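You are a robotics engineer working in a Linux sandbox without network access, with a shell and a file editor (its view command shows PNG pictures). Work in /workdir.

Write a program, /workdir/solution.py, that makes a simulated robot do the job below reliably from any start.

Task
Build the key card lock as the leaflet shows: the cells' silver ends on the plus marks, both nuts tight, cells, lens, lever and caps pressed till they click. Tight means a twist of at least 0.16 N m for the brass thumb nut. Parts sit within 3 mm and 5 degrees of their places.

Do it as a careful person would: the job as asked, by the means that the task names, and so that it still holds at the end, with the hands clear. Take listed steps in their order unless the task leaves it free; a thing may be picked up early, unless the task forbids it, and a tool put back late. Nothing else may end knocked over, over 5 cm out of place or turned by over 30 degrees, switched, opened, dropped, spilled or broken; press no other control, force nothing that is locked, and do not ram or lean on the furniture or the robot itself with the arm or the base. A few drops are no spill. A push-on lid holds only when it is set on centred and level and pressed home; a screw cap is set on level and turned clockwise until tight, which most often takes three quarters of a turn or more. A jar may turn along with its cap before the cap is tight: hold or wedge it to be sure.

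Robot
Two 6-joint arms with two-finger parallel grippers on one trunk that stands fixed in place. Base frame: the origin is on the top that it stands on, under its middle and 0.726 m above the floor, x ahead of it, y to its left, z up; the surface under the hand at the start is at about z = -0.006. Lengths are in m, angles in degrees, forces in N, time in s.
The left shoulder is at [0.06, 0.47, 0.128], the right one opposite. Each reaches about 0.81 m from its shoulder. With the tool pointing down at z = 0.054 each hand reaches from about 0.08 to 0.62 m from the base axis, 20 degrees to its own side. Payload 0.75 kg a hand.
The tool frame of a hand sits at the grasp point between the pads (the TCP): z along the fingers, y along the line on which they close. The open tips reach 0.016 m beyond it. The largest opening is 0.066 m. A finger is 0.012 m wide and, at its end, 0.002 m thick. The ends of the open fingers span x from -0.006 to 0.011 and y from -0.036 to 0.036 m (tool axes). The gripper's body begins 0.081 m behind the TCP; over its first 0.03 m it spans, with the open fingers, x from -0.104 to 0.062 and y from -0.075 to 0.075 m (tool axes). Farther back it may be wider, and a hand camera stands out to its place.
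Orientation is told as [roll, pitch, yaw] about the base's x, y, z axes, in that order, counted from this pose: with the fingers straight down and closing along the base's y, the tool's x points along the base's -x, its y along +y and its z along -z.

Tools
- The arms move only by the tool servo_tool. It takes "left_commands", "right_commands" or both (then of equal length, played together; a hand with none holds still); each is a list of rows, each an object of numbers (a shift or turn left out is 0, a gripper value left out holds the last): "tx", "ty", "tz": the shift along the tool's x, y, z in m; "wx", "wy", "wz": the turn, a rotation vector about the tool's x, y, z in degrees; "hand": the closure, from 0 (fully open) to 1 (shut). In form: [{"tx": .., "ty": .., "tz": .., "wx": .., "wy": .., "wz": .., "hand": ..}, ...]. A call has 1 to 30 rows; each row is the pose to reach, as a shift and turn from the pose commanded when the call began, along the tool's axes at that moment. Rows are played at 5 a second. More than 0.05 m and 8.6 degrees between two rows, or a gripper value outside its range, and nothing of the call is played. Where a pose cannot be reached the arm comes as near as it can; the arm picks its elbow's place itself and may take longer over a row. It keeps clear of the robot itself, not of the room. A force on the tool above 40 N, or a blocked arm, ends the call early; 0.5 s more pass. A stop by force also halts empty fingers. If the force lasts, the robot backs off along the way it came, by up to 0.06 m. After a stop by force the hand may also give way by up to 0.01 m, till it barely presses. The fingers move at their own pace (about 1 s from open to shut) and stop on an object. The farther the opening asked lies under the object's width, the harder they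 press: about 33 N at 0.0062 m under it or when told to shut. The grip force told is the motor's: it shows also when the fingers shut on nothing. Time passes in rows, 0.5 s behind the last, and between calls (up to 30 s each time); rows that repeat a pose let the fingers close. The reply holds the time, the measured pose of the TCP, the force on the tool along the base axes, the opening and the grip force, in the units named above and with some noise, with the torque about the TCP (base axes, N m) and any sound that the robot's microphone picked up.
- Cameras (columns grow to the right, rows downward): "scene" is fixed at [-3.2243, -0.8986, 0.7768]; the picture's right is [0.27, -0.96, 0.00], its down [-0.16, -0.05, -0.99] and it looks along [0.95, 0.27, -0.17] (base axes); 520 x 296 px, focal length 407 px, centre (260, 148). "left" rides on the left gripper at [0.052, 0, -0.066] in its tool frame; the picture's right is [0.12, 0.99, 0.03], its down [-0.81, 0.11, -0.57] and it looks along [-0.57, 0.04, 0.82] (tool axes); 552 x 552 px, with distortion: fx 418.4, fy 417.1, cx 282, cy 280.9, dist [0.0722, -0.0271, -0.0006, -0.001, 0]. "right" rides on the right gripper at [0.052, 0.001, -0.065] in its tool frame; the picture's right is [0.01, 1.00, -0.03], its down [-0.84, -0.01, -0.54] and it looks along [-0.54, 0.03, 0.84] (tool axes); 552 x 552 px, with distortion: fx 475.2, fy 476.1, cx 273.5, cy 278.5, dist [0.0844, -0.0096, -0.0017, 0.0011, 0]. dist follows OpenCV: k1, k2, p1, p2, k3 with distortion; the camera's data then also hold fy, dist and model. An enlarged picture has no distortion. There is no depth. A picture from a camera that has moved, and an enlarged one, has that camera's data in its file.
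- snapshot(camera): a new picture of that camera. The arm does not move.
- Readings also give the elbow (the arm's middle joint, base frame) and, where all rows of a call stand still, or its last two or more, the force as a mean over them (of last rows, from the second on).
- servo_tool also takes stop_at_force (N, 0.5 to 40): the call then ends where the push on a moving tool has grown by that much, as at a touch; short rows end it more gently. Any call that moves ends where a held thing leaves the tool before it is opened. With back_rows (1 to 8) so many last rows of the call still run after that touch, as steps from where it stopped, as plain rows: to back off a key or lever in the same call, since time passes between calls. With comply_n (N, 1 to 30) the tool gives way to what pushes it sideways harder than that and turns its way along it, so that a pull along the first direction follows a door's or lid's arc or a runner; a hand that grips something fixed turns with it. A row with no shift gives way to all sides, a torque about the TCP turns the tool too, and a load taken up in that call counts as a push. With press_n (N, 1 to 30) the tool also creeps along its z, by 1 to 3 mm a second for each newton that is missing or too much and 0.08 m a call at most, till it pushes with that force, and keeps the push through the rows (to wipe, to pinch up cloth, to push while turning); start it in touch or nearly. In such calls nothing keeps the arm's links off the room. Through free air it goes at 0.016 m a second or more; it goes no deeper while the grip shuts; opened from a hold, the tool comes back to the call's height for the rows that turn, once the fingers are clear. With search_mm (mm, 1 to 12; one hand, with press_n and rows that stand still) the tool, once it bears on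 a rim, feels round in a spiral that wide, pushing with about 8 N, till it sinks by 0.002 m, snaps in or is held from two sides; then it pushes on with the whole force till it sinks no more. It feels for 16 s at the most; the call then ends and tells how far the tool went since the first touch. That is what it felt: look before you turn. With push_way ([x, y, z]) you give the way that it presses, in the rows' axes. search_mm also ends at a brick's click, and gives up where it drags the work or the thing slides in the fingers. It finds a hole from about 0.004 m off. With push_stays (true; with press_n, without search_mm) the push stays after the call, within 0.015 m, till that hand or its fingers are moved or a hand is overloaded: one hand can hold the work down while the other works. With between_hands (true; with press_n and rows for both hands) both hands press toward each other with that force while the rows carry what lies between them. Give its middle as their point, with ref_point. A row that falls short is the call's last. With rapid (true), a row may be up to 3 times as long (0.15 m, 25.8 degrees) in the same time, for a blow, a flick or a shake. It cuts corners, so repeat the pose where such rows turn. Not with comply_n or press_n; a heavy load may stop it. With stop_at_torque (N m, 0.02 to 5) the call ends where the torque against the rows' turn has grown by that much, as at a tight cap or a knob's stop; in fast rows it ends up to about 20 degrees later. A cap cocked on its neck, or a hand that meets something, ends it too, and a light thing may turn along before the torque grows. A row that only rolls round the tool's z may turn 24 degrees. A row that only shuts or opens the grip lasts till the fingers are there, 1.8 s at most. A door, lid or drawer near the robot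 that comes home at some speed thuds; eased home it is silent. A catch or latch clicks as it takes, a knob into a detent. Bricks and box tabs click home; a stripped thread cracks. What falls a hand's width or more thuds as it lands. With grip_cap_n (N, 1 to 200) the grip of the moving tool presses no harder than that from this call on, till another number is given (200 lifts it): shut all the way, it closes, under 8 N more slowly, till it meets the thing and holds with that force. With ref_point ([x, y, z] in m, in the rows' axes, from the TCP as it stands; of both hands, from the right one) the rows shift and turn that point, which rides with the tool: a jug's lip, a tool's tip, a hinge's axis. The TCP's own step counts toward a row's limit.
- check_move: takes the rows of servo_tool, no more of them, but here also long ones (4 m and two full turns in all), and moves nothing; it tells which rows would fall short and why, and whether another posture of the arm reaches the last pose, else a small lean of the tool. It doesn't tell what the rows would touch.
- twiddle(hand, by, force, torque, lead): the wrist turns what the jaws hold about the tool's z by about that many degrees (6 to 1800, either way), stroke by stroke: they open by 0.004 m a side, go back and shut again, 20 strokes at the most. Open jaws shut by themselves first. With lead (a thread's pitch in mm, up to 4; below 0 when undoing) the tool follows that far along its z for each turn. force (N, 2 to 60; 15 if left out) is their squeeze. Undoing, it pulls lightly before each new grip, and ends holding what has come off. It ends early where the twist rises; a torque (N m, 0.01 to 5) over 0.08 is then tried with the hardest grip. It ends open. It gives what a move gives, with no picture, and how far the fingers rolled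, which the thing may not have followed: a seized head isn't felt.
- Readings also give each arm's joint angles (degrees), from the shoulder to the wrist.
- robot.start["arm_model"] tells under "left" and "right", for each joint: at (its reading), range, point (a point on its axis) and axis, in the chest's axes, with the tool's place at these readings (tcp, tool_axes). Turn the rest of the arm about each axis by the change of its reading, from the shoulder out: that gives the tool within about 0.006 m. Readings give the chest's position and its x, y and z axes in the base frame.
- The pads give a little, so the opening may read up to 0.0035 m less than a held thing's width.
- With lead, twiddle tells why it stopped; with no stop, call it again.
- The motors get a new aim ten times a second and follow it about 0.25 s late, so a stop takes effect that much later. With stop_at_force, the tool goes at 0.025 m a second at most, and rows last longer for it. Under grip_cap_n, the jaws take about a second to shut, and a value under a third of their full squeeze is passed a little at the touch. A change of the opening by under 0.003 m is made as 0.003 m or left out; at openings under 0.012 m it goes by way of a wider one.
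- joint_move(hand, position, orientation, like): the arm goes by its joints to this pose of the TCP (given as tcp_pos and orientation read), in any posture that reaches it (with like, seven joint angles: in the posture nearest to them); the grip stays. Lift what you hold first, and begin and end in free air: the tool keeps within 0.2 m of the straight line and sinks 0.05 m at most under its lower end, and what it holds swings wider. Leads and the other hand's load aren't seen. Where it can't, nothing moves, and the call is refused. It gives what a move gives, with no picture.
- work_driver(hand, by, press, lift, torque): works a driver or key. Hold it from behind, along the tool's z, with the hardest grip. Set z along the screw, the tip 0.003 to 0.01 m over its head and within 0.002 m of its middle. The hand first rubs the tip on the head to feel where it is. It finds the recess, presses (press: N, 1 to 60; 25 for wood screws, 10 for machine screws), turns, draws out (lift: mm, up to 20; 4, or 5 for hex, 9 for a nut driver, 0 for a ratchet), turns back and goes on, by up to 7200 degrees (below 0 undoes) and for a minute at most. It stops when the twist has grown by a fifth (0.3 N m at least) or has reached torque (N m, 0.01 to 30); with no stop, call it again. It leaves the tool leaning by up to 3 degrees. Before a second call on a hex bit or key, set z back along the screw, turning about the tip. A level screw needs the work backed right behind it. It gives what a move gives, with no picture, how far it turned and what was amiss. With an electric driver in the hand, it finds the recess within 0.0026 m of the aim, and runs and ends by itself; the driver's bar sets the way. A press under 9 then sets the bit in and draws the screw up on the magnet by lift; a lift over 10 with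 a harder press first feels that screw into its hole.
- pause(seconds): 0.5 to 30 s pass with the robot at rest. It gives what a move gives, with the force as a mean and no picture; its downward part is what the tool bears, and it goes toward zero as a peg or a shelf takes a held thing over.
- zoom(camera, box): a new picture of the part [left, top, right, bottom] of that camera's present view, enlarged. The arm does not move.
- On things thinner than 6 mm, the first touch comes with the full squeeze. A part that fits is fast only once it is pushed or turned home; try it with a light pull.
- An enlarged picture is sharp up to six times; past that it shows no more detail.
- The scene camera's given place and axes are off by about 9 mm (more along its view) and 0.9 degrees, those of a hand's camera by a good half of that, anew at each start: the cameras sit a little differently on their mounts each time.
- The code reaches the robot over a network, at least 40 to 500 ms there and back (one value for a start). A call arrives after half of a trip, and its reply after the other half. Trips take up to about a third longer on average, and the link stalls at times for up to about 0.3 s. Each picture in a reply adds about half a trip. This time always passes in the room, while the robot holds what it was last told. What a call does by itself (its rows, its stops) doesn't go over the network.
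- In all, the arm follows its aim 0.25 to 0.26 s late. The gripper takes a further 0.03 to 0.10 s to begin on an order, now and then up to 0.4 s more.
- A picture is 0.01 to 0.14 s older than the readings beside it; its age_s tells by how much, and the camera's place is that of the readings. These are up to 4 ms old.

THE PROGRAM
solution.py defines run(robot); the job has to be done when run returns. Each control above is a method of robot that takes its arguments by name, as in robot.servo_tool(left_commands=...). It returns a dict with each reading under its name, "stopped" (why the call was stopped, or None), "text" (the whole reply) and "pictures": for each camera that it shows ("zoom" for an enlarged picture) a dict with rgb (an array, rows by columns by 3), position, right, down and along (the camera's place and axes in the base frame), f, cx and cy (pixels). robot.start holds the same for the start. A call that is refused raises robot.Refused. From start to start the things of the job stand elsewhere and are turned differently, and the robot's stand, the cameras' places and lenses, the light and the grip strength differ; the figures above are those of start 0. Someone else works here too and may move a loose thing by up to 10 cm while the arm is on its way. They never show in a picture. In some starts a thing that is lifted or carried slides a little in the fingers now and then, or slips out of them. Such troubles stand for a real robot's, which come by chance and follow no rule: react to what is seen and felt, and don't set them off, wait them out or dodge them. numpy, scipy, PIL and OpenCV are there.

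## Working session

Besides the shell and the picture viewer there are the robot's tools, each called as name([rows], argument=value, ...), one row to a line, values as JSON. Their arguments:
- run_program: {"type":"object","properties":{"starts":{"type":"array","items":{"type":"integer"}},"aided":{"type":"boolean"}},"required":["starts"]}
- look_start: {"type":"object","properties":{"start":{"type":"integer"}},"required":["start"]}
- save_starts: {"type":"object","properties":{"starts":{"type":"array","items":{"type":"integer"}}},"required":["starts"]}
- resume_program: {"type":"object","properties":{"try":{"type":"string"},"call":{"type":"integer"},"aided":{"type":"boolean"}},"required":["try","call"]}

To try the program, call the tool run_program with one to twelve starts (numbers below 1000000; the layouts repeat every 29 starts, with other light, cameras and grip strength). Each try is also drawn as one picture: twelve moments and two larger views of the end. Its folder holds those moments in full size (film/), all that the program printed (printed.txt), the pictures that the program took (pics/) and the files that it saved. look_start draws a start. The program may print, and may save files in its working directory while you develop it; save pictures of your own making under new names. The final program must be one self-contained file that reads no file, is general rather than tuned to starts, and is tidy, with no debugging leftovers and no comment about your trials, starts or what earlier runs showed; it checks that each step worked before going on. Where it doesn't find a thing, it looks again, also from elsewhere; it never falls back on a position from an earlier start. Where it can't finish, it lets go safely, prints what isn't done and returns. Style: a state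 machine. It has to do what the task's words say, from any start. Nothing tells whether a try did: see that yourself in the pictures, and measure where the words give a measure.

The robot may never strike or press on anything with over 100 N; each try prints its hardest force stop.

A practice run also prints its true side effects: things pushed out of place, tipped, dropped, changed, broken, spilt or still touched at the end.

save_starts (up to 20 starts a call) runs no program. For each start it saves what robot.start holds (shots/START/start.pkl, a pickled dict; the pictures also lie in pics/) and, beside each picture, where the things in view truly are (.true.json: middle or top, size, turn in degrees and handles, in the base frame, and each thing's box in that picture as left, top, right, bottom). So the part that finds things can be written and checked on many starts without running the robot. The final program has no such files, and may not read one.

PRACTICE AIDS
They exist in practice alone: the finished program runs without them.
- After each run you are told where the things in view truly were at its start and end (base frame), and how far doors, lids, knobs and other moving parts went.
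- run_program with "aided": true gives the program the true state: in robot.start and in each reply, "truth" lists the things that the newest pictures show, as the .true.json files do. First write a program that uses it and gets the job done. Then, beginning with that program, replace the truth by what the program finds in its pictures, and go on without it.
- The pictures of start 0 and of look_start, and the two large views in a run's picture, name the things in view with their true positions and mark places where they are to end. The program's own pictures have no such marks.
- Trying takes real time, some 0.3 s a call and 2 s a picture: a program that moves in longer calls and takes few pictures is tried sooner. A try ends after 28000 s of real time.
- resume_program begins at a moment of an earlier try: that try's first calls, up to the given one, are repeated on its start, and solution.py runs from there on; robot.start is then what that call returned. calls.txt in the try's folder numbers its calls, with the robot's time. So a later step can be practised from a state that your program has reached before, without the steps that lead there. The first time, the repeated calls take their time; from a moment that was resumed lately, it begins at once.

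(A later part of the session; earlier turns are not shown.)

```bash
cd /workdir; ls; ls src dev | head -80; wc -l solution.py src/*.py; grep -n "def push" -A60 src/80_job.py | head -150
```

```text
dev
pics
runs
shots
solution.py
src
start0
view
dev:
__pycache__
an13.py
an_fine.py
an_fine2.py
an_glide.py
an_k.py
an_trim.py
audit.py
b_cover.py
b_lever.py
body1.py
body2.py
body3.py
build.py
calls.py
clicks.py
col2.py
collect13.py
colours.py
crops.py
digest.py
drops.py
e.py
e1.py
e2.py
e3.py
e4.py
ed.py
errmodel.py
errmodel2.py
exp_body.py
exp_drop.py
explib.py
first_views.py
fit_cover.py
fit_fing.py
fit_leaf.py
fit_lock.py
fit_lock2.py
fit_parts.py
h_a.txt
h_b.txt
harness.py
jm.py
kin.py
lg.sh
lib.py
mosaic.py
old_lock.py
overview.py
partdata.py
patches.py
q.py
sheet.py
show.py
showpart.py
stats.py
stub.sh
t_all.sh
t_clear.py
t_first.py
t_h2.py
t_held.py
t_hunt.py
t_leaf.py
t_leaf2.py
t_lev.py
t_miss.py
t_odd.py
t_plan.py
t_probe.py
t_probe2.py
t_ref.py
t_route.py
t_scan.py
t_smoke.py
t_survey.py
t_table.py
t_tmp.py
  2718 solution.py
    19 src/00_head.py
   102 src/10_geometry.py
   143 src/20_shape.py
   249 src/30_view.py
    61 src/40_lock.py
    92 src/45_parts.py
   409 src/50_arm.py
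   176 src/55_kit.py
    73 src/60_calibration.py
   326 src/65_scene.py
   135 src/67_stray.py
   233 src/70_plan.py
   731 src/80_job.py
  5467 total
525:    def push(self):
526-        """Pushes the part down while shaking it, harder and harder, till it clicks or is home."""
527-        arm, seat = self.arm, self.seat
528-        tool, point = self.goal @ inv(self.held), self.held[:3, 3]
529-        most, home, entered = {"click": (32, -3.5, 3), "thread": (8, 8, 9), "": (10, 1, 3)}[seat.fastening]
530-        seat.found, force, last = seat.T, 2.0, np.inf
531-        while True:
532-            miss = apply(arm.tool, point) - apply(tool, point)
533-            note("  push", force, miss, rotvec(arm.tool @ inv(tool)) / DEG, arm.force, arm.gap)
534-            seat.fastened |= "snap" in arm.sounds
535-            force = force + 2 + force / 3 if last - miss[2] < 1 else force if last - miss[2] < 2 else 2.0
536-            if seat.fastened or miss[2] < home or force > most:
537-                break
538-            last = miss[2]
539-            arm.bear(shift(z=max(miss[2] - (2 if force > 2 else 5), -0.5)) @ tool, point, force, SHAKE * (force > 2))
540-        if not seat.fastened and miss[2] > entered:
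541-            seat.found = None
542-            arm.relax()
543-            self.effort.misses += 1
544-            if self.effort.misses % 4 == 0:
545-                raise Setback(f"the {seat.kind.name} does not enter its seat")
546-            return State.LINE_UP
547-        arm.relax()
548-        self.let_go()
549-        arm.rise(40)
550-        if seat.fastened or not seat.fastening:
551-            return State.CHECK
552-        return State.TIGHTEN if seat.fastening == "thread" else State.PRESS
553-
554-    def press(self):
555-        """Presses with the fingertips on a part that has not clicked in the grip; the lever is kept true meanwhile."""
556-        seat = self.seat
557-        tops = [seat.T @ tool_pose(seat.kind.shape.bounds[1] * Z, yaw) @ shift(*-TIP) for yaw in (0, np.pi)]
558-        arm, top = min(itertools.product(self.arms, tops), key=lambda way: posture_cost(way[0], self.lock @ way[1]))
559-        self.use(arm)
560-        self.travel(arm, shift(z=40) @ self.scene.lock @ top)
561-        arm.fingers(50)
562-        score, found = self.measure(arm.look())
563-        if score < 0.3:
564-            return State.CHECK
565-        tool, arm.sounds = self.lock @ top, ""
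566-        aside = apply(self.lock @ found @ inv(seat.T) @ top, TIP) - apply(tool, TIP)
567-        arm.fingers(5 if seat.kind.name == "cell" else 12.5)
568-        arm.approach(shift(*aside + 6 * Z) @ tool, TIP, True)
569-        arm.land(TIP, apply(tool, TIP)[2] + aside[2] - 1, 2.0)
570-        for force in (2, 5, 8, 11, 15, 19, 23, 27, 31, 35):
571-            arm.bear(tool, TIP, force, SHAKE)
572-            note("  press", force, apply(arm.tool, TIP) - apply(tool, TIP), arm.force)
573-            if "snap" in arm.sounds:
574-                break
575-            for _ in range(4 * (seat.kind.name == "lever")):
576-                skew = yaw_of(self.measure(arm.look())[1])
577-                note("  askew", skew / DEG, arm.force)
578-                if abs(skew) < 1.0 * DEG:
579-                    break
580-                tool = tool @ turn(Z * skew * (1.4 if abs(skew) > SPINDLE_PLAY else 1.05), TIP)
581-                arm.bear(tool, TIP, 2, SHAKE)
582-        seat.fastened = "snap" in arm.sounds
583-        arm.relax()
584-        arm.rise(40)
585-        return State.CHECK
```

```bash
cd /workdir; sed -n 1,380p src/80_job.py
```

```text
# ---------------------------------------------------------------- the job

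class State(enum.Enum):
    FIND_LOCK, CALIBRATE, SURVEY, CHOOSE, SEARCH, HUNT, SIGHT, INSPECT, PICK, SET_DOWN = range(10)
    CARRY, LINE_UP, PUSH, PRESS, TIGHTEN, CHECK, REGRIP, RECOVER, FINISH, DONE = range(10, 20)


# Views of the lock: place along it, distance, and the tool's yaw, pitch and roll.
LOCK_VIEWS = ((110, 255, 0, 10, 0), (120, 195, -75, 0, 0), (90, 225, -130, 25, 0), (80, 185, -20, 25, -20),
              (110, 215, 60, 5, -15), (120, 175, 10, -10, 10), (50, 165, -30, 0, 0))
SURVEY_POINTS = ((40, 170), (130, 20), (380, 60), (280, 230), (530, 260), (560, 450), (380, 560), (150, 600),
                 (300, 400), (130, 320))
MOST_SETBACKS = 14
ROUGHLY, CLOSELY = spread(2, 1.5, 0.3, 0.4), spread(0.3, 0.3, 0.1, 0.1)
NUT_TORQUE = 0.22
SPINDLE_PLAY = 8 * DEG
SHAKE = [DEG * np.array([0, 0, 0, 0.5 * np.cos(a), 0.6 * np.sin(a), 0.6 * np.cos(1.7 * a)]) for a in np.arange(6) * 1.3]


@dataclass
class Effort:
    """What has been tried for the present seat, and the places that are still to be looked at."""
    setbacks: int = 0
    detours: int = 0
    searches: int = 0
    misses: int = 0
    flaws: int = 0
    fallen: bool = False
    leads: list = field(default_factory=list)
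    visited: list = field(default_factory=list)


class Job:
    """The state machine. Each state is a method that returns the next state."""

    def __init__(self, robot):
        self.robot = robot
        self.arms = left, right = [Arm(robot, name) for name in ("left", "right")]
        self.arm, left.other, right.other = left, right, left
        self.calibration = self.scene = self.seat = self.move = None
        self.held = self.lock = self.goal = None
        self.views, self.effort = [], Effort()

    def run(self, state=State.FIND_LOCK):
        while state is not State.DONE and self.effort.setbacks < MOST_SETBACKS + 5:
            note(state, self)
            try:
                state = getattr(self, state.name.lower())()
            except (Setback, self.robot.Refused, ValueError) as setback:
                note("SETBACK", setback, __import__("traceback").format_exc() if isinstance(setback, ValueError) else "")
                print(f"{state.name.lower()}: {setback}")
                self.effort.setbacks += 1
                state = State.RECOVER
        undone = [seat.kind.name for seat in self.scene.seats if not seat.done] if self.scene else ["all parts"]
        print(f"Not fitted: {', '.join(undone)}." if undone else "The lock is built.")

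    # Getting about.

    def load(self):
        """Points of the held part in the tool's frame."""
        if self.held is None:
            return NO_POINTS
        shape = self.move.thing.kind.shape
        return apply(self.held, np.r_[shape.points[::10], shape.core[:20]])

    def park(self, arm):
        self.travel(arm, tool_pose((250, 440 * arm.side, 230), 0))

    def use(self, arm):
        """Makes this the working arm, with the other one out of its way."""
        if arm is not self.arm:
            self.park(self.arm)
            self.arm = arm

    def travel(self, arm, T, optional=False):
        """Takes the tool to a pose; an optional one only if the way is clear. Tells whether it went."""
        q = arm.reach(T)
        if self.held is not None and q[1] < arm.q[1] - 8 * DEG:
            arm.heave(self.move.thing.kind.weight)
        spare, stops = plan_route(self.scene, arm, q, self.load()) if self.scene else (0, [q])
        if optional and spare < -8:
            return False
        if self.held is not None:
            arm.ease(stops)
            return True
        for q in stops:
            if self.scene and not may_hurry(self.scene, arm, q):
                arm.ease([q])
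                continue
            for here in np.linspace(arm.q, q, 2 + int(abs(q[0] - arm.q[0]) / 1.3))[1:]:
                arm.swing(here)
        return True

    def visit(self, arm, poses):
        """A picture from the first of the poses that the arm can take with room to spare, or None."""
        for T in poses:
            q = arm.joints_for(T)
            if q is None or q[2] < 12 * DEG or self.scene and room_cost(self.scene, arm, q, WIDEST, margin=12) > 2:
                continue
            try:
                if not self.travel(arm, T, optional=True):
                    continue
            except self.robot.Refused:
                continue
            if arm.gap < 55:
                arm.fingers(WIDEST)
            return arm.look()
        return None

    def obscured(self, arm, T, point):
        """Whether something stands between the point and the camera at this pose of the tool."""
        eye = (T @ arm.mount)[:3, 3]
        sight = as_balls(np.linspace(point + 35 * unit(eye - point), eye, 20))
        return self.scene.clearance(sight, None, 6) < 6 or not arm.sees_past(T, point)

    def look_at(self, point, distance, turned=0.0, unlike=()):
        """A picture of a point, by the nearer arm if it can, from another side than some earlier views."""
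        sides = [unit(view.camera[:3, 3] - point) for view in unlike]
        for arm in sorted(self.arms, key=lambda arm: norm(arm.shoulder - point) - 80 * (arm is self.arm)):
            poses = [arm.gaze(point, part * distance, arm.bearing(point) + turned + arm.side * yaw * DEG, pitch * DEG)
                     for part in (1, 0.85, 1.3) for yaw in (0, 60, -60, 110, -110) for pitch in (10, 0, 22, -12, -25)]
            poses = [T for T in poses if posture_cost(arm, T) < 12
                     and all(unit((T @ arm.mount)[:3, 3] - point) @ side < np.cos(40 * DEG) for side in sides)]
            if poses:
                self.use(arm)
                if view := self.visit(arm, sorted(poses, key=lambda T: self.obscured(arm, T, point))):
                    return view
        return None

    def look_round(self, point, distance, count, turned=0.0):
        """Up to count pictures of a point from different sides."""
        views = []
        while len(views) < count and (view := self.look_at(point, distance, turned, views)):
            views.append(view)
        return views

    # Getting to know the arms and the table.

    def find_lock(self):
        """Each arm looks for the lock from afar."""
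        self.views, self.calibration = [], None
        for arm in self.arms:
            arm.errors = Calibration.ARM_MEAN
            self.park(arm)
        for arm in self.arms[::-1]:
            self.use(arm)
            middle = self.calibration.lock[:3, 3] if self.calibration else np.array([270, 0, 26])
            for point in middle + np.array([(0, 0, 0), (-30, 90, 0), (40, -90, 0), (60, 60, 0), (-30, -60, 0)]):
                view = self.visit(arm, [arm.gaze(point, far, 0, 22 * DEG, -24 * DEG * arm.side) for far in (415, 380)])
                if view is None:
                    continue
                arm.register(view, 25)
                fit = search_lock(view, point)
                note("  lock", fit.score)
                if fit.score > 0.45:
                    T = view.camera @ fit.T
                    lock = pose(rot(Z * yaw_of(T)), (*T[:2, 3], middle[2]))
                    self.calibration = self.calibration or Calibration(self.arms, lock)
                    self.calibration.add(arm, fit, view.q)
                    self.calibration.refine()
                    self.views.append((arm, view))
                    break
            else:
                raise Setback("the lock is not in sight")
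        return State.CALIBRATE

    def calibrate(self):
        """Each arm looks at the lock from many sides and at its own fingers."""
        known = self.calibration
        for arm in self.arms:
            self.use(arm)
            s, sightings = arm.side, 0
            for x, distance, yaw, pitch, roll in LOCK_VIEWS:
                view = self.visit(arm, [arm.gaze(apply(known.lock, (-s * (x + more), 0, 10)), distance,
                                                 s * yaw * DEG, pitch * DEG, s * roll * DEG) for more in (0, 30, 60)])
                if view is None:
                    continue
                arm.register(view, 20)
                T = inv(view.camera) @ known.lock
                T[:3, 3] /= known.scale
                fit = fit_lock(view, T)
                note("  lock", fit.score, known.scale)
                if fit.score > 0.41:
                    known.add(arm, fit, view.q)
                    self.views.append((arm, view))
                    sightings += 1
            if sightings < 4:
                raise Setback("the lock was seen too seldom")
            self.travel(arm, tool_pose((330, s * 330, 200), 0))
            for gap in (42, 58):
                arm.fingers(gap)
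                self.sight_fingers(arm)
        known.refine()
        for arm, view in self.views:
            arm.register(view)
        note("  calibration", known.values)
        self.scene = Scene(known.lock, known.scale, [self.bay_turn(bay) for bay in BAYS])
        return State.SURVEY

    def sight_fingers(self, arm):
        view, shape = arm.look(), finger_shape(arm.gap)
        view.blocked[:] = 0
        found = view.search(shape, [shift(z=z) @ inv(arm.mount) for z in (-6, -3, 0, 3, 6)], 30, keep=4)
        fit = max((view.fit(shape, shift(*offset / view.focal * 85) @ T, spread(4, 4, 1, 1))
                   for _, T, offset in found), key=rating)
        note("  fingers", fit.score, twist_of(arm.mount @ fit.T) / spread(1, 1, 1, 1))
        if fit.score > 0.55:
            self.calibration.add(arm, fit)

    def bay_turn(self, bay):
        """How a cell is turned in this bay, by which end has the red plus mark."""
        patch = np.array(list(itertools.product(np.linspace(-3, 3, 7), np.linspace(-3, 3, 7), [2.3]))) + (*bay, 0)
        ends = [apply(self.calibration.lock, self.calibration.scale * (patch + x * X)) for x in (13.7, -13.7)]
        redder = sum(np.subtract(*(np.percentile(view.colours(end)[:, 0], 85) for end in ends))
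                     for _, view in self.views if view.sees(np.vstack(ends)).all())
        note("  bay", redder)
        return 0.0 if redder >= 0 else np.pi

    def survey(self):
        """Looks over the whole table."""
        scene, views = self.scene, []
        scene.find_leaflet([view for _, view in self.views])
        for arm in self.arms[::-1]:
            self.use(arm)
            arm.fingers(WIDEST)
            point = apply(scene.lock, (0, 240, 60))
            views.append(self.visit(arm, [arm.gaze(point, far, -arm.side * yaw * DEG, -15 * DEG)
                                          for far in (520, 470) for yaw in (22, 35, 48)]))
            views += [self.look_at(np.array([x, arm.side * y, scene.table]), 360) for x, y in SURVEY_POINTS]
        views = [view for view in views if view]
        overviews = [view for _, view in self.views[:2]]
        scene.find_leaflet(views + overviews)
        scene.find_cartons(views)
        scene.find_cover(overviews + views[:1], scene.lock @ shift(y=140), 100)
        for view in views:
            scene.scan(view)
        self.views = []
        return State.CHOOSE

    # Finding and fetching the next part.

    def choose(self):
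        """Takes the next seat in the leaflet's order and plans the carry of a part for it."""
        scene = self.scene
        seat = next((seat for seat in scene.seats if not seat.done), None)
        if seat is None:
            return State.FINISH
        if seat is not self.seat:
            self.seat, self.effort = seat, Effort()
            for arm in self.arms:
                arm.shunned.clear()
        effort, self.move = self.effort, Move(200)
        for thing in scene.named(seat.kind.name):
            doubt = 150 * max(0.58 - thing.score, 0)
            trusted = (thing.sure or not thing.kind.scattered
                       or thing.examined and (thing.score > 0.5 or not effort.leads))
            if (thing.perched if effort.fallen else trusted) and doubt + 4 < self.move.cost:
                move = plan_move(scene, self.arms, thing, seat, 14 + 8 * min(effort.detours, 3))
                move.cost += doubt
                self.move = min(self.move, move, key=price)
        note("  plan", seat.kind.name, self.move)
        if self.move.arm is None:
            return State.HUNT if effort.fallen else State.SEARCH
        return State.SIGHT if self.move.seat and seat.kind.name == "cover" else State.INSPECT

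    def search(self):
        """Looks closely at what may be the part, then where it may have gone, then over the table from other sides."""
        scene, kind, effort = self.scene, self.seat.kind, self.effort
        doubtful = [thing for thing in scene.things if thing.kind.scattered and not scene.certain(thing)
                    and not thing.examined and (thing.kind is kind or not effort.leads)
                    and all(norm(thing.place - place) > 20 for place in effort.visited)]
        focus = max(doubtful, key=lambda thing: thing.guesses.get(kind, [0])[0], default=None)
        if focus:
            focus.examined = True
            effort.visited.append(focus.place)
        elif not effort.leads:
            self.widen_search()
            if effort.fallen:
                return State.HUNT
        point = np.r_[focus.place[:2] if focus else effort.leads.pop(0), scene.table]
        if view := self.look_at(point, 220 if focus else 300, (0, 35, -35)[effort.searches] * DEG):
            scene.scan(view, focus, effort.searches > 0)
            if kind.name == "cover":
                scene.find_cover([view], pose(scene.lock[:3, :3], point), 200)
        return State.CHOOSE

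    def widen_search(self):
        """Notes to look over the whole table once more; after two such rounds the part is taken to have tumbled."""
        effort, side = self.effort, self.arm.side
        effort.searches, effort.visited = effort.searches + 1, []
        effort.fallen |= effort.searches > 2
        aside = 40 * (effort.searches - 1) * np.array([-1, (-1) ** effort.searches])
        effort.leads = [thing.place[:2] for thing in self.scene.things if self.seat.kind in thing.guesses]
        effort.leads += [(x, way * y) + aside for way in (side, -side) for x, y in SURVEY_POINTS]

    def hunt(self):
        """Looks for a fallen part from several sides, first from afar and then closely."""
        scene, kind, effort = self.scene, self.seat.kind, self.effort
        if not effort.leads:
            if effort.searches > 1:
                return State.FINISH
            self.widen_search()
        point = np.r_[effort.leads.pop(0), scene.table + 15]
        scene.things = [thing for thing in scene.things if not thing.perched
                        and (thing.kind is not kind or thing.sure or norm(thing.place - point) > 30)]
        for distance, count, enough in ((250, 3, 0.3), (160, 4, 0.4)):
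            views = self.look_round(point, distance + 100 * (kind.name == "cover"), count, 20 * DEG * effort.setbacks)
            hunt = Hunt(scene, views, self.seat, point)
            merit, T = hunt.best(hunt.places() if distance > 200 else [point]) if views else (0, None)
            if merit < enough - 0.03 * effort.searches:
                return State.HUNT
            point = apply(T, kind.shape.middle)
        inward = min((arm.shoulder - point for arm in self.arms), key=norm)
        if kind.reversible and T[:3, 2] @ (3 * Z + unit(inward)) < 0:
            T = kind.overturned(T)
        scene.expect(kind, T, perched=True)
        return State.CHOOSE

    def lose(self, *places, fallen=True):
        """Forgets the part that was being fetched, and notes to look for it at these places and round the first."""
        effort, self.held, self.seat.found = self.effort, None, None
        self.scene.things = [thing for thing in self.scene.things if thing is not self.move.thing]
        effort.searches, effort.visited, effort.fallen = 0, [], fallen or effort.setbacks > 4
        rings = ((160, 6), (320, 10)) if fallen else ((90, 4),)
        around = [places[0] + far * rot(Z * k * TURN / count) @ X for far, count in rings for k in range(count)]
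        effort.leads = [place[:2] for place in (*places, *around) if self.scene.inland(place) > -40]

    def sight(self):
        """The held cover will fill the picture, so the empty hand sights the lock from where it will put it."""
        arm = self.move.arm
        self.use(arm)
        tool = shift(z=self.seat.depth) @ self.move.target.T @ self.move.grip.T
        self.travel(arm, shift(z=40) @ tool)
        arm.fingers(WIDEST)
        arm.glide(shift(z=5) @ tool)
        self.locate(arm.look())
        return State.INSPECT

    def inspect(self):
        """Takes a close look at the part from above its grip, and goes on if the plan still holds."""
        scene, move = self.scene, self.move
        arm, thing, kind = move.arm, move.thing, move.thing.kind
        self.use(arm)
        self.travel(arm, arm.backed(move.source.T @ move.grip.T, HOVER))
        if arm.gap < max(45, move.source.gap - 2):
            arm.fingers(max(50, move.source.gap))
        view = arm.look()
        screens = scene.screens(view, thing.place, 200, thing)
        if kind.name == "cover" or thing.perched or view.sees(apply(thing.T, kind.shape.core)).mean() < 0.85:
            score, thing.T = view.track(kind.shape, thing.T, level(thing.T), spread(4, 1.5, 0.4, 1), screens, 30)
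            seen = score > (0.28 if thing.perched else 0.35)
        else:
            focus = min(scene.things, key=lambda other: norm(other.place - thing.place) - 20 * other.kind.scattered)
            scene.scan(view, focus)
            seen = thing in scene.things
        if not seen:
            self.lose(thing.place, fallen=thing.perched)
            raise Setback(f"the {kind.name} is not where it was")
        T = kind.nearest(thing.T, move.source.T)
        moved = twist_of(inv(move.source.T) @ T)
        note("  seen", thing.kind.name, thing.score, moved / spread(1, 1, 1, 1))
        thing.examined = True
        scene.refine_neighbours(view, thing)
        if thing.kind is kind and norm(moved[:3]) < 20 and norm(moved[3:]) < 20 * DEG:
            hold = Station(scene, thing, T).room(arm, move.grip, T)
            if hold.cost + posture_cost(arm, T @ move.grip.T) < (1.3 + self.effort.setbacks) * (move.source.cost + 6):
                move.source = hold
                return State.PICK
        raise Setback(f"the {kind.name} needs another grip")

    def pick(self):
        """Grips the part, lifts it, and sees how it lies in the fingers."""
        move, arm = self.move, self.arm
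        thing, kind, grip = move.thing, move.thing.kind, move.grip
        arm.fingers(move.source.gap)
        arm.glide(arm.backed(move.source.T @ grip.T, 22))
        view = arm.look()
        sigma = spread(2, 1, 0.5, 0.5 if kind.name == "cover" else 2)
        screens = self.scene.screens(view, thing.place, 25, thing)
        score, T = view.track(kind.shape, move.source.T, level(thing.T), sigma, screens)
```

```bash
cd /workdir; sed -n 380,740p src/80_job.py
```

```text
        score, T = view.track(kind.shape, move.source.T, level(thing.T), sigma, screens)
        note("  close", score, twist_of(inv(move.source.T) @ T) / spread(1, 1, 1, 1))
        if score < 0.25:
            self.lose(thing.place, fallen=thing.perched)
            raise Setback(f"the {kind.name} has moved")
        thing.T, tool = T, T @ grip.T
        arm.approach(tool, PAD, move.source.gap - grip.width < 12 or kind.name == "nut")
        if (apply(arm.tool, PAD) - apply(tool, PAD))[2] > 3.5:
            arm.shunned.append(arm.q)
            raise Setback(f"the fingers do not get down beside the {kind.name}")
        arm.fingers(0)
        self.held = inv(arm.tool) @ T
        note("  gripped", arm.gap, grip.width, twist_of(self.held @ grip.T) / spread(1, 1, 1, 1), arm.force)
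        self.held = squeezed(self.held, grip)
        if not grip.width - 5 < arm.gap < grip.width + 4:
            self.lose(thing.place, fallen=thing.perched)
            arm.fingers(move.source.gap)
            raise Setback(f"the fingers missed the {kind.name}")
        self.scene.things.remove(thing)
        if not thing.perched:
            self.seat.origin = T
        arm.rise(48)
        self.watch_load(arm.look())
        return State.CARRY if move.seat else State.SET_DOWN

    def watch_load(self, view):
        """Makes sure that the part is still held, and notes how; it may have swivelled between the pads."""
        kind, arm = self.move.thing.kind, self.arm
        if arm.gap < self.move.grip.width - 5:
            raise Setback(f"the {kind.name} slipped out")
        sigma, tried = np.array([1.5, 0.4, 1.0, 0.7 * DEG, 2.5 * DEG, 2.5 * DEG]), []
        for angle in sorted(range(-60, 61, 5), key=abs):
            start = arm.tool @ turn(Y * angle * DEG, PAD) @ self.held
            tried.append(view.track(kind.shape, start, arm.tool @ shift(*PAD), sigma, reach=25))
            if tried[0][0] > 0.5:
                break
        score, T = max(tried, key=lambda found: found[0] + 0.1 * (found is tried[0]))
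        held = kind.nearest(inv(arm.tool) @ T, self.held)
        note("  held", score, arm.gap, twist_of(held @ self.move.grip.T) / spread(1, 1, 1, 1))
        if score > 0.25:
            self.held = held

    def askew(self):
        """Whether the part has moved so far in the fingers that the arm cannot well put it down as planned."""
        move = self.move
        planned, needed = (strain(self.scene, self.arm, move.target.T @ T, move.target.gap)
                           for T in (move.grip.T, inv(self.held)))
        return norm(rotvec(self.held @ move.grip.T)) > 3 * DEG and needed > planned + 12

    def put_back(self):
        self.move.seat, self.move.target = None, self.move.source
        return State.SET_DOWN

    def let_go(self):
        self.held = None
        self.arm.fingers(self.move.target.gap)

    def set_down(self):
        """Puts the part on the table, to take it again in another way."""
        move, arm = self.move, self.arm
        T = move.target.T
        self.travel(arm, shift(z=40) @ T @ move.grip.T)
        self.watch_load(arm.look())
        tool = T @ (move.grip.T if self.askew() else inv(self.held))
        arm.glide(shift(z=3) @ tool)
        arm.land(PAD, apply(tool, PAD)[2] - 1, 1.0)
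        note("  down", twist_of(inv(tool) @ arm.tool) / spread(1, 1, 1, 1), arm.force)
        if move.grip.tipped is not None and T[2, 2] > 0.9:
            T = T @ inv(move.grip.tipped)
        if move.thing.perched:
            self.lose(T[:3, 3])
        else:
            self.scene.expect(move.thing.kind, T)
        self.let_go()
        arm.glide(shift(*-arm.tool[:3, 2] * (28, 28, 16)) @ arm.tool)
        arm.rise(35)
        self.effort.detours += 1
        return State.CHOOSE

    # Fitting it.

    def locate(self, view, again=False):
        """Notes the lock's pose and the seat's as this picture shows them; again, if the arm has hardly moved."""
        scene, seat, host = self.scene, self.seat, self.seat.host
        lock, sigma, reach = (self.lock, CLOSELY, 0) if again else (scene.lock, ROUGHLY, 12)
        screens = [(thing.kind.shape, thing.T) for thing in scene.things if thing.perched]
        screens += [] if self.held is None else [(seat.kind.shape, self.arm.tool @ self.held)]
        screens += [] if seat.found is None else [(seat.kind.shape, lock @ seat.found)]
        built = scene.built(seat)
        score, lock = view.track(built, lock, lock @ seat.T, sigma, screens, reach)
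        if again and score < 0.4:
            return self.locate(view)
        if score < 0.45:
            starts = [lock] + [shift(*offset) @ scene.lock for offset in lattice(0 * X, (4, 4, 0), 4)]
            score, lock = max((view.track(built, T, T @ seat.T, sigma, screens, 20) for T in starts), key=first)
        if score < 0.25:
            raise Setback("the lock is not seen as expected")
        shape, found, meant = (host.kind.shape, host.found, host.T) if host else (scene.body, np.eye(4), np.eye(4))
        screens += [(other, lock @ inv(scene.lock) @ T) for other, T in scene.assembly(seat) if other is not shape]
        mouth = seat.T[:3, 3] + seat.depth * Z
        wobble = 1.5 if seat.kind.name == "lever" and not again else 0.1
        fine, T = view.track(shape, lock @ found, lock @ shift(*mouth), spread(0.5 + wobble, 0.2, wobble, 0.2), screens)
        T = T if fine > 0.25 else lock @ found
        if host:
            host.found = inv(lock) @ T
        aside = apply(T @ inv(meant), mouth) - apply(lock, mouth)
        note("  located", score, fine, apply(lock, mouth) - apply(scene.lock, mouth), aside)
        self.lock, self.goal = lock, shift(*aside[:2]) @ lock @ inv(scene.lock) @ self.move.target.T

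    def carry(self):
        """Brings the part over its seat, so that the camera sees both."""
        if self.askew():
            return self.put_back()
        arm, blind = self.arm, self.seat.kind.name == "cover"
        above = shift(z=self.seat.depth + (42 if blind else 28)) @ self.move.target.T @ inv(self.held)
        asides = (T for T in (above @ shift(x) for x in (-25, -15, -7) if not blind)
                  if posture_cost(arm, T) < posture_cost(arm, above) + 8
                  and room_cost(self.scene, arm, arm.reach(T), arm.gap, margin=5) < 2)
        self.travel(arm, next(asides, above))
        view = arm.look()
        self.watch_load(view)
        if not blind:
            self.locate(view)
        return State.LINE_UP

    def line_up(self):
        """Lines the part up with its seat by sight and lowers it on to it; after misses, a little to the side."""
        arm, seat, blind, before = self.arm, self.seat, self.seat.kind.name == "cover", self.held
        if self.askew():
            return self.put_back()
        arm.glide(shift(z=seat.depth + 5) @ self.goal @ inv(self.held))
        view = arm.look()
        self.watch_load(view)
        if norm(rotvec(self.held @ inv(before))) > 4 * DEG:
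            raise Setback(f"the {seat.kind.name} has turned in the fingers")
        if not blind:
            self.locate(view, again=True)
        k = max(self.effort.misses - 1, 0) % 8
        tool = shift(*0.7 * k ** 0.5 * rot(2.4 * k * Z) @ X + seat.depth * Z) @ self.goal @ inv(self.held)
        point, keyed = self.held[:3, 3], len(seat.kind.yaws(1)) > 1
        arm.trim(tool, point, 0.35, (0.12 if blind else 0.7) * DEG if keyed else np.inf)
        arm.sounds = ""
        arm.land(point, apply(tool, point)[2] - 1, 1.0)
        return State.PUSH

    def push(self):
        """Pushes the part down while shaking it, harder and harder, till it clicks or is home."""
        arm, seat = self.arm, self.seat
        tool, point = self.goal @ inv(self.held), self.held[:3, 3]
        most, home, entered = {"click": (32, -3.5, 3), "thread": (8, 8, 9), "": (10, 1, 3)}[seat.fastening]
        seat.found, force, last = seat.T, 2.0, np.inf
        while True:
            miss = apply(arm.tool, point) - apply(tool, point)
            note("  push", force, miss, rotvec(arm.tool @ inv(tool)) / DEG, arm.force, arm.gap)
            seat.fastened |= "snap" in arm.sounds
            force = force + 2 + force / 3 if last - miss[2] < 1 else force if last - miss[2] < 2 else 2.0
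            if seat.fastened or miss[2] < home or force > most:
                break
            last = miss[2]
            arm.bear(shift(z=max(miss[2] - (2 if force > 2 else 5), -0.5)) @ tool, point, force, SHAKE * (force > 2))
        if not seat.fastened and miss[2] > entered:
            seat.found = None
            arm.relax()
            self.effort.misses += 1
            if self.effort.misses % 4 == 0:
                raise Setback(f"the {seat.kind.name} does not enter its seat")
            return State.LINE_UP
        arm.relax()
        self.let_go()
        arm.rise(40)
        if seat.fastened or not seat.fastening:
            return State.CHECK
        return State.TIGHTEN if seat.fastening == "thread" else State.PRESS

    def press(self):
        """Presses with the fingertips on a part that has not clicked in the grip; the lever is kept true meanwhile."""
        seat = self.seat
        tops = [seat.T @ tool_pose(seat.kind.shape.bounds[1] * Z, yaw) @ shift(*-TIP) for yaw in (0, np.pi)]
        arm, top = min(itertools.product(self.arms, tops), key=lambda way: posture_cost(way[0], self.lock @ way[1]))
        self.use(arm)
        self.travel(arm, shift(z=40) @ self.scene.lock @ top)
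        arm.fingers(50)
        score, found = self.measure(arm.look())
        if score < 0.3:
            return State.CHECK
        tool, arm.sounds = self.lock @ top, ""
        aside = apply(self.lock @ found @ inv(seat.T) @ top, TIP) - apply(tool, TIP)
        arm.fingers(5 if seat.kind.name == "cell" else 12.5)
        arm.approach(shift(*aside + 6 * Z) @ tool, TIP, True)
        arm.land(TIP, apply(tool, TIP)[2] + aside[2] - 1, 2.0)
        for force in (2, 5, 8, 11, 15, 19, 23, 27, 31, 35):
            arm.bear(tool, TIP, force, SHAKE)
            note("  press", force, apply(arm.tool, TIP) - apply(tool, TIP), arm.force)
            if "snap" in arm.sounds:
                break
            for _ in range(4 * (seat.kind.name == "lever")):
                skew = yaw_of(self.measure(arm.look())[1])
                note("  askew", skew / DEG, arm.force)
                if abs(skew) < 1.0 * DEG:
                    break
                tool = tool @ turn(Z * skew * (1.4 if abs(skew) > SPINDLE_PLAY else 1.05), TIP)
                arm.bear(tool, TIP, 2, SHAKE)
        seat.fastened = "snap" in arm.sounds
        arm.relax()
        arm.rise(40)
        return State.CHECK

    def tighten(self):
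        """Runs the nut down with the wrist, stroke by stroke, and twists it till the torque shows that it is tight."""
        stud, width, point, ends = self.move.target.T[:3, 3], self.move.grip.width, TIP * Z, np.array([-162, 162]) * DEG
        arm = min(self.arms, key=lambda arm: norm(arm.shoulder - stud))
        self.use(arm)
        self.travel(arm, tool_pose(stud + 65 * Z, arm.bearing(stud)))
        arm.fingers(width + 12)
        self.locate(arm.look())
        height, stopped, arm.sounds = 7.5, False, ""
        for _ in range(10):
            arm.roll(ends[0])
            tool = tool_pose(self.goal[:3, 3] + height * Z + point, yaw_of(arm.tool) + np.pi)
            if norm((apply(tool, point) - apply(arm.tool, point)) * (1, 1, 0.6)) > 1.5:
                arm.approach(tool, point, True)
            arm.fingers(0 if stopped else width - 4)
            if arm.squeeze < 3 or arm.gap < width - 6:
                raise Setback("the fingers missed the nut")
            if stopped and arm.roll(arm.aim[5] + 30 * DEG, 1.5, NUT_TORQUE):
                self.seat.fastened = "crack" not in arm.sounds
                note("  tight", arm.q[5] / DEG, arm.sounds)
                break
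            if height > 4:
                height -= 1
                arm.land(point, apply(arm.tool, point)[2] - 1)
            stopped = arm.roll(ends[1], 12, 0.1)
            note("  stroke", stopped, arm.q[5] / DEG, apply(arm.tool, point) - self.goal[:3, 3], arm.reply[f"{arm.name}_ft_torque"], arm.force, arm.gap, arm.squeeze)
            arm.fingers(width + 9)
        arm.fingers(width + 9)
        arm.rise(40)
        return State.CHECK

    def measure(self, view):
        """The score of the fitted part in a picture, and its pose in the lock."""
        scene, seat = self.scene, self.seat
        self.locate(view)
        meant = self.lock @ seat.T
        screens = [(shape, self.lock @ inv(scene.lock) @ T) for shape, T in scene.assembly(seat)]
        starts = [shift(z=z) for z in np.arange(0, seat.depth + 2, 4)]
        if seat.kind.name == "lever":
            starts += [shift(z=droop / 4) @ turn(X * droop * DEG, -13 * Z) @ turn(Z * yaw * DEG)
                       for droop in (0, 5, 9, 13) for yaw in range(-24, 25, 4 if droop else 2)]
        tried = [(*view.track(seat.kind.shape, meant @ start, meant, spread(1, 1.5, 2, 3), screens), start[2, 3] == 0)
                 for start in starts]
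        score, T, _ = max(tried, key=lambda found: found[0] + 0.04 * found[2])
        T = seat.kind.nearest(T, meant)
        if seat.kind.name == "cell" and scene.reversed(view, T):
            T = T @ turn(Z * np.pi)
        note("  measured", score, twist_of(inv(meant) @ T) / spread(1, 1, 1, 1))
        return score, inv(self.lock) @ T

    def check(self):
        """Measures from two sides how the part sits; the long cover at both its ends."""
        seat, kind, effort = self.seat, self.seat.kind, self.effort
        meant, middle, found = self.scene.lock @ seat.T, np.mean(kind.shape.bounds, 0), []
        point = apply(meant, middle)
        for focus in (middle - 140 * X, middle + 140 * X) if kind.name == "cover" else [middle]:
            for view in self.look_round(apply(meant, focus), 175, 2, 25 * DEG * effort.flaws):
                found.append((*self.measure(view), unit((inv(meant) @ view.camera)[:3, 3] - focus)))
        if not found:
            raise Setback(f"the {kind.name} cannot be looked at")
        score, T, _ = max(found, key=first)
        found = [(inv(seat.T) @ T, np.eye(3) - 0.97 * np.outer(sight, sight))
                 for part, T, sight in found if part > 0.65 * score]
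        miss = np.linalg.solve(sum(across for _, across in found) + 0.04 * np.eye(3),
                               sum(across @ (apply(off, middle) - middle) for off, across in found))
        turned = min((rotvec(off) for off, _ in found), key=norm)
        note("  sits", kind.name, score, miss, turned / DEG, seat.fastened)
        error = max(norm(miss) / 2.6, norm(turned) / (4.5 * DEG))
        seen, lenient = score > 0.38, seat.fastened and effort.flaws > 5 * (kind.name == "lever")
        if seen and seat.fastened == bool(seat.fastening) and error < 1 + 0.4 * lenient:
            seat.done, seat.found = True, seat.T
            return State.CHOOSE
        effort.flaws += 1
        if effort.flaws > 7:
            return State.FINISH
        if effort.flaws < 1 + (not seen or error < 1.5 and not seat.fastening) + 2 * seat.fastened:
            return State.CHECK
        loose, seat.fastened = not seat.fastened, False
        if not seen:
            self.lose(point)
        elif seat.fastening == "thread" and norm(miss[:2]) < 2:
            return State.TIGHTEN
        elif loose and miss[2] < seat.depth - 2 and norm(turned) < 12 * DEG and effort.flaws % 2:
            seat.found = T
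            return State.REGRIP
        else:
            self.lose(point)
            self.scene.expect(kind, self.lock @ T, perched=True)
        return State.CHOOSE

    def regrip(self):
        """Takes hold of a part that is in its seat but not home."""
        arm, move, seat = self.move.arm, self.move, self.seat
        self.use(arm)
        self.travel(arm, shift(z=HOVER) @ move.target.T @ move.grip.T)
        arm.fingers(move.target.gap)
        self.locate(arm.look())
        T = seat.kind.nearest(self.lock @ seat.found, self.goal)
        arm.glide(shift(z=15) @ T @ move.grip.T)
        arm.approach(T @ move.grip.T, PAD, True)
        arm.fingers(0)
        self.held, arm.sounds = squeezed(inv(arm.tool) @ T, move.grip), ""
        self.watch_load(arm.look())
        return State.PUSH

    # Trouble, and the end.

    def recover(self):
        """Gets the arm into free air and picks the job up again."""
        arm, move, effort = self.arm, self.move, self.effort
        way = np.array([arm.tool[:3, 3], arm.true_pose(arm.before)[:3, 3]])
        seated = self.seat is not None and self.seat.found is not None and not self.seat.done
        if seated:
            self.held = None
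            self.seat.fastened |= self.seat.fastening == "click" and "snap" in arm.sounds
        elif self.held is not None:
            arm.fingers(0)
            if arm.gap < move.grip.width - 5:
                self.lose(*np.linspace(*way, 1 + int(norm(way[1] - way[0]) / 90)))
        if self.held is None and arm.squeeze > 3:
            arm.fingers(arm.gap + 9)
        if arm.tool[2, 3] < 130:
            arm.rise(30)
        if self.held is not None:
            self.watch_load(arm.look())
            may_return = move.thing.kind.rests and not move.thing.perched
            if effort.setbacks >= MOST_SETBACKS or effort.setbacks % 3 == 0 and may_return:
                arm.shunned.append(arm.reach(move.target.T @ move.grip.T))
                return self.put_back()
            return State.CARRY if move.seat else State.SET_DOWN
        if effort.setbacks >= MOST_SETBACKS:
            return State.FINISH
        if self.scene is None:
            return State.FIND_LOCK
        return State.SURVEY if self.views else State.CHECK if seated else State.CHOOSE

    def finish(self):
        """Clears the hands."""
        self.park(self.arm)
        return State.DONE


def run(robot):
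    cv2.setNumThreads(1)
    Job(robot).run()
```

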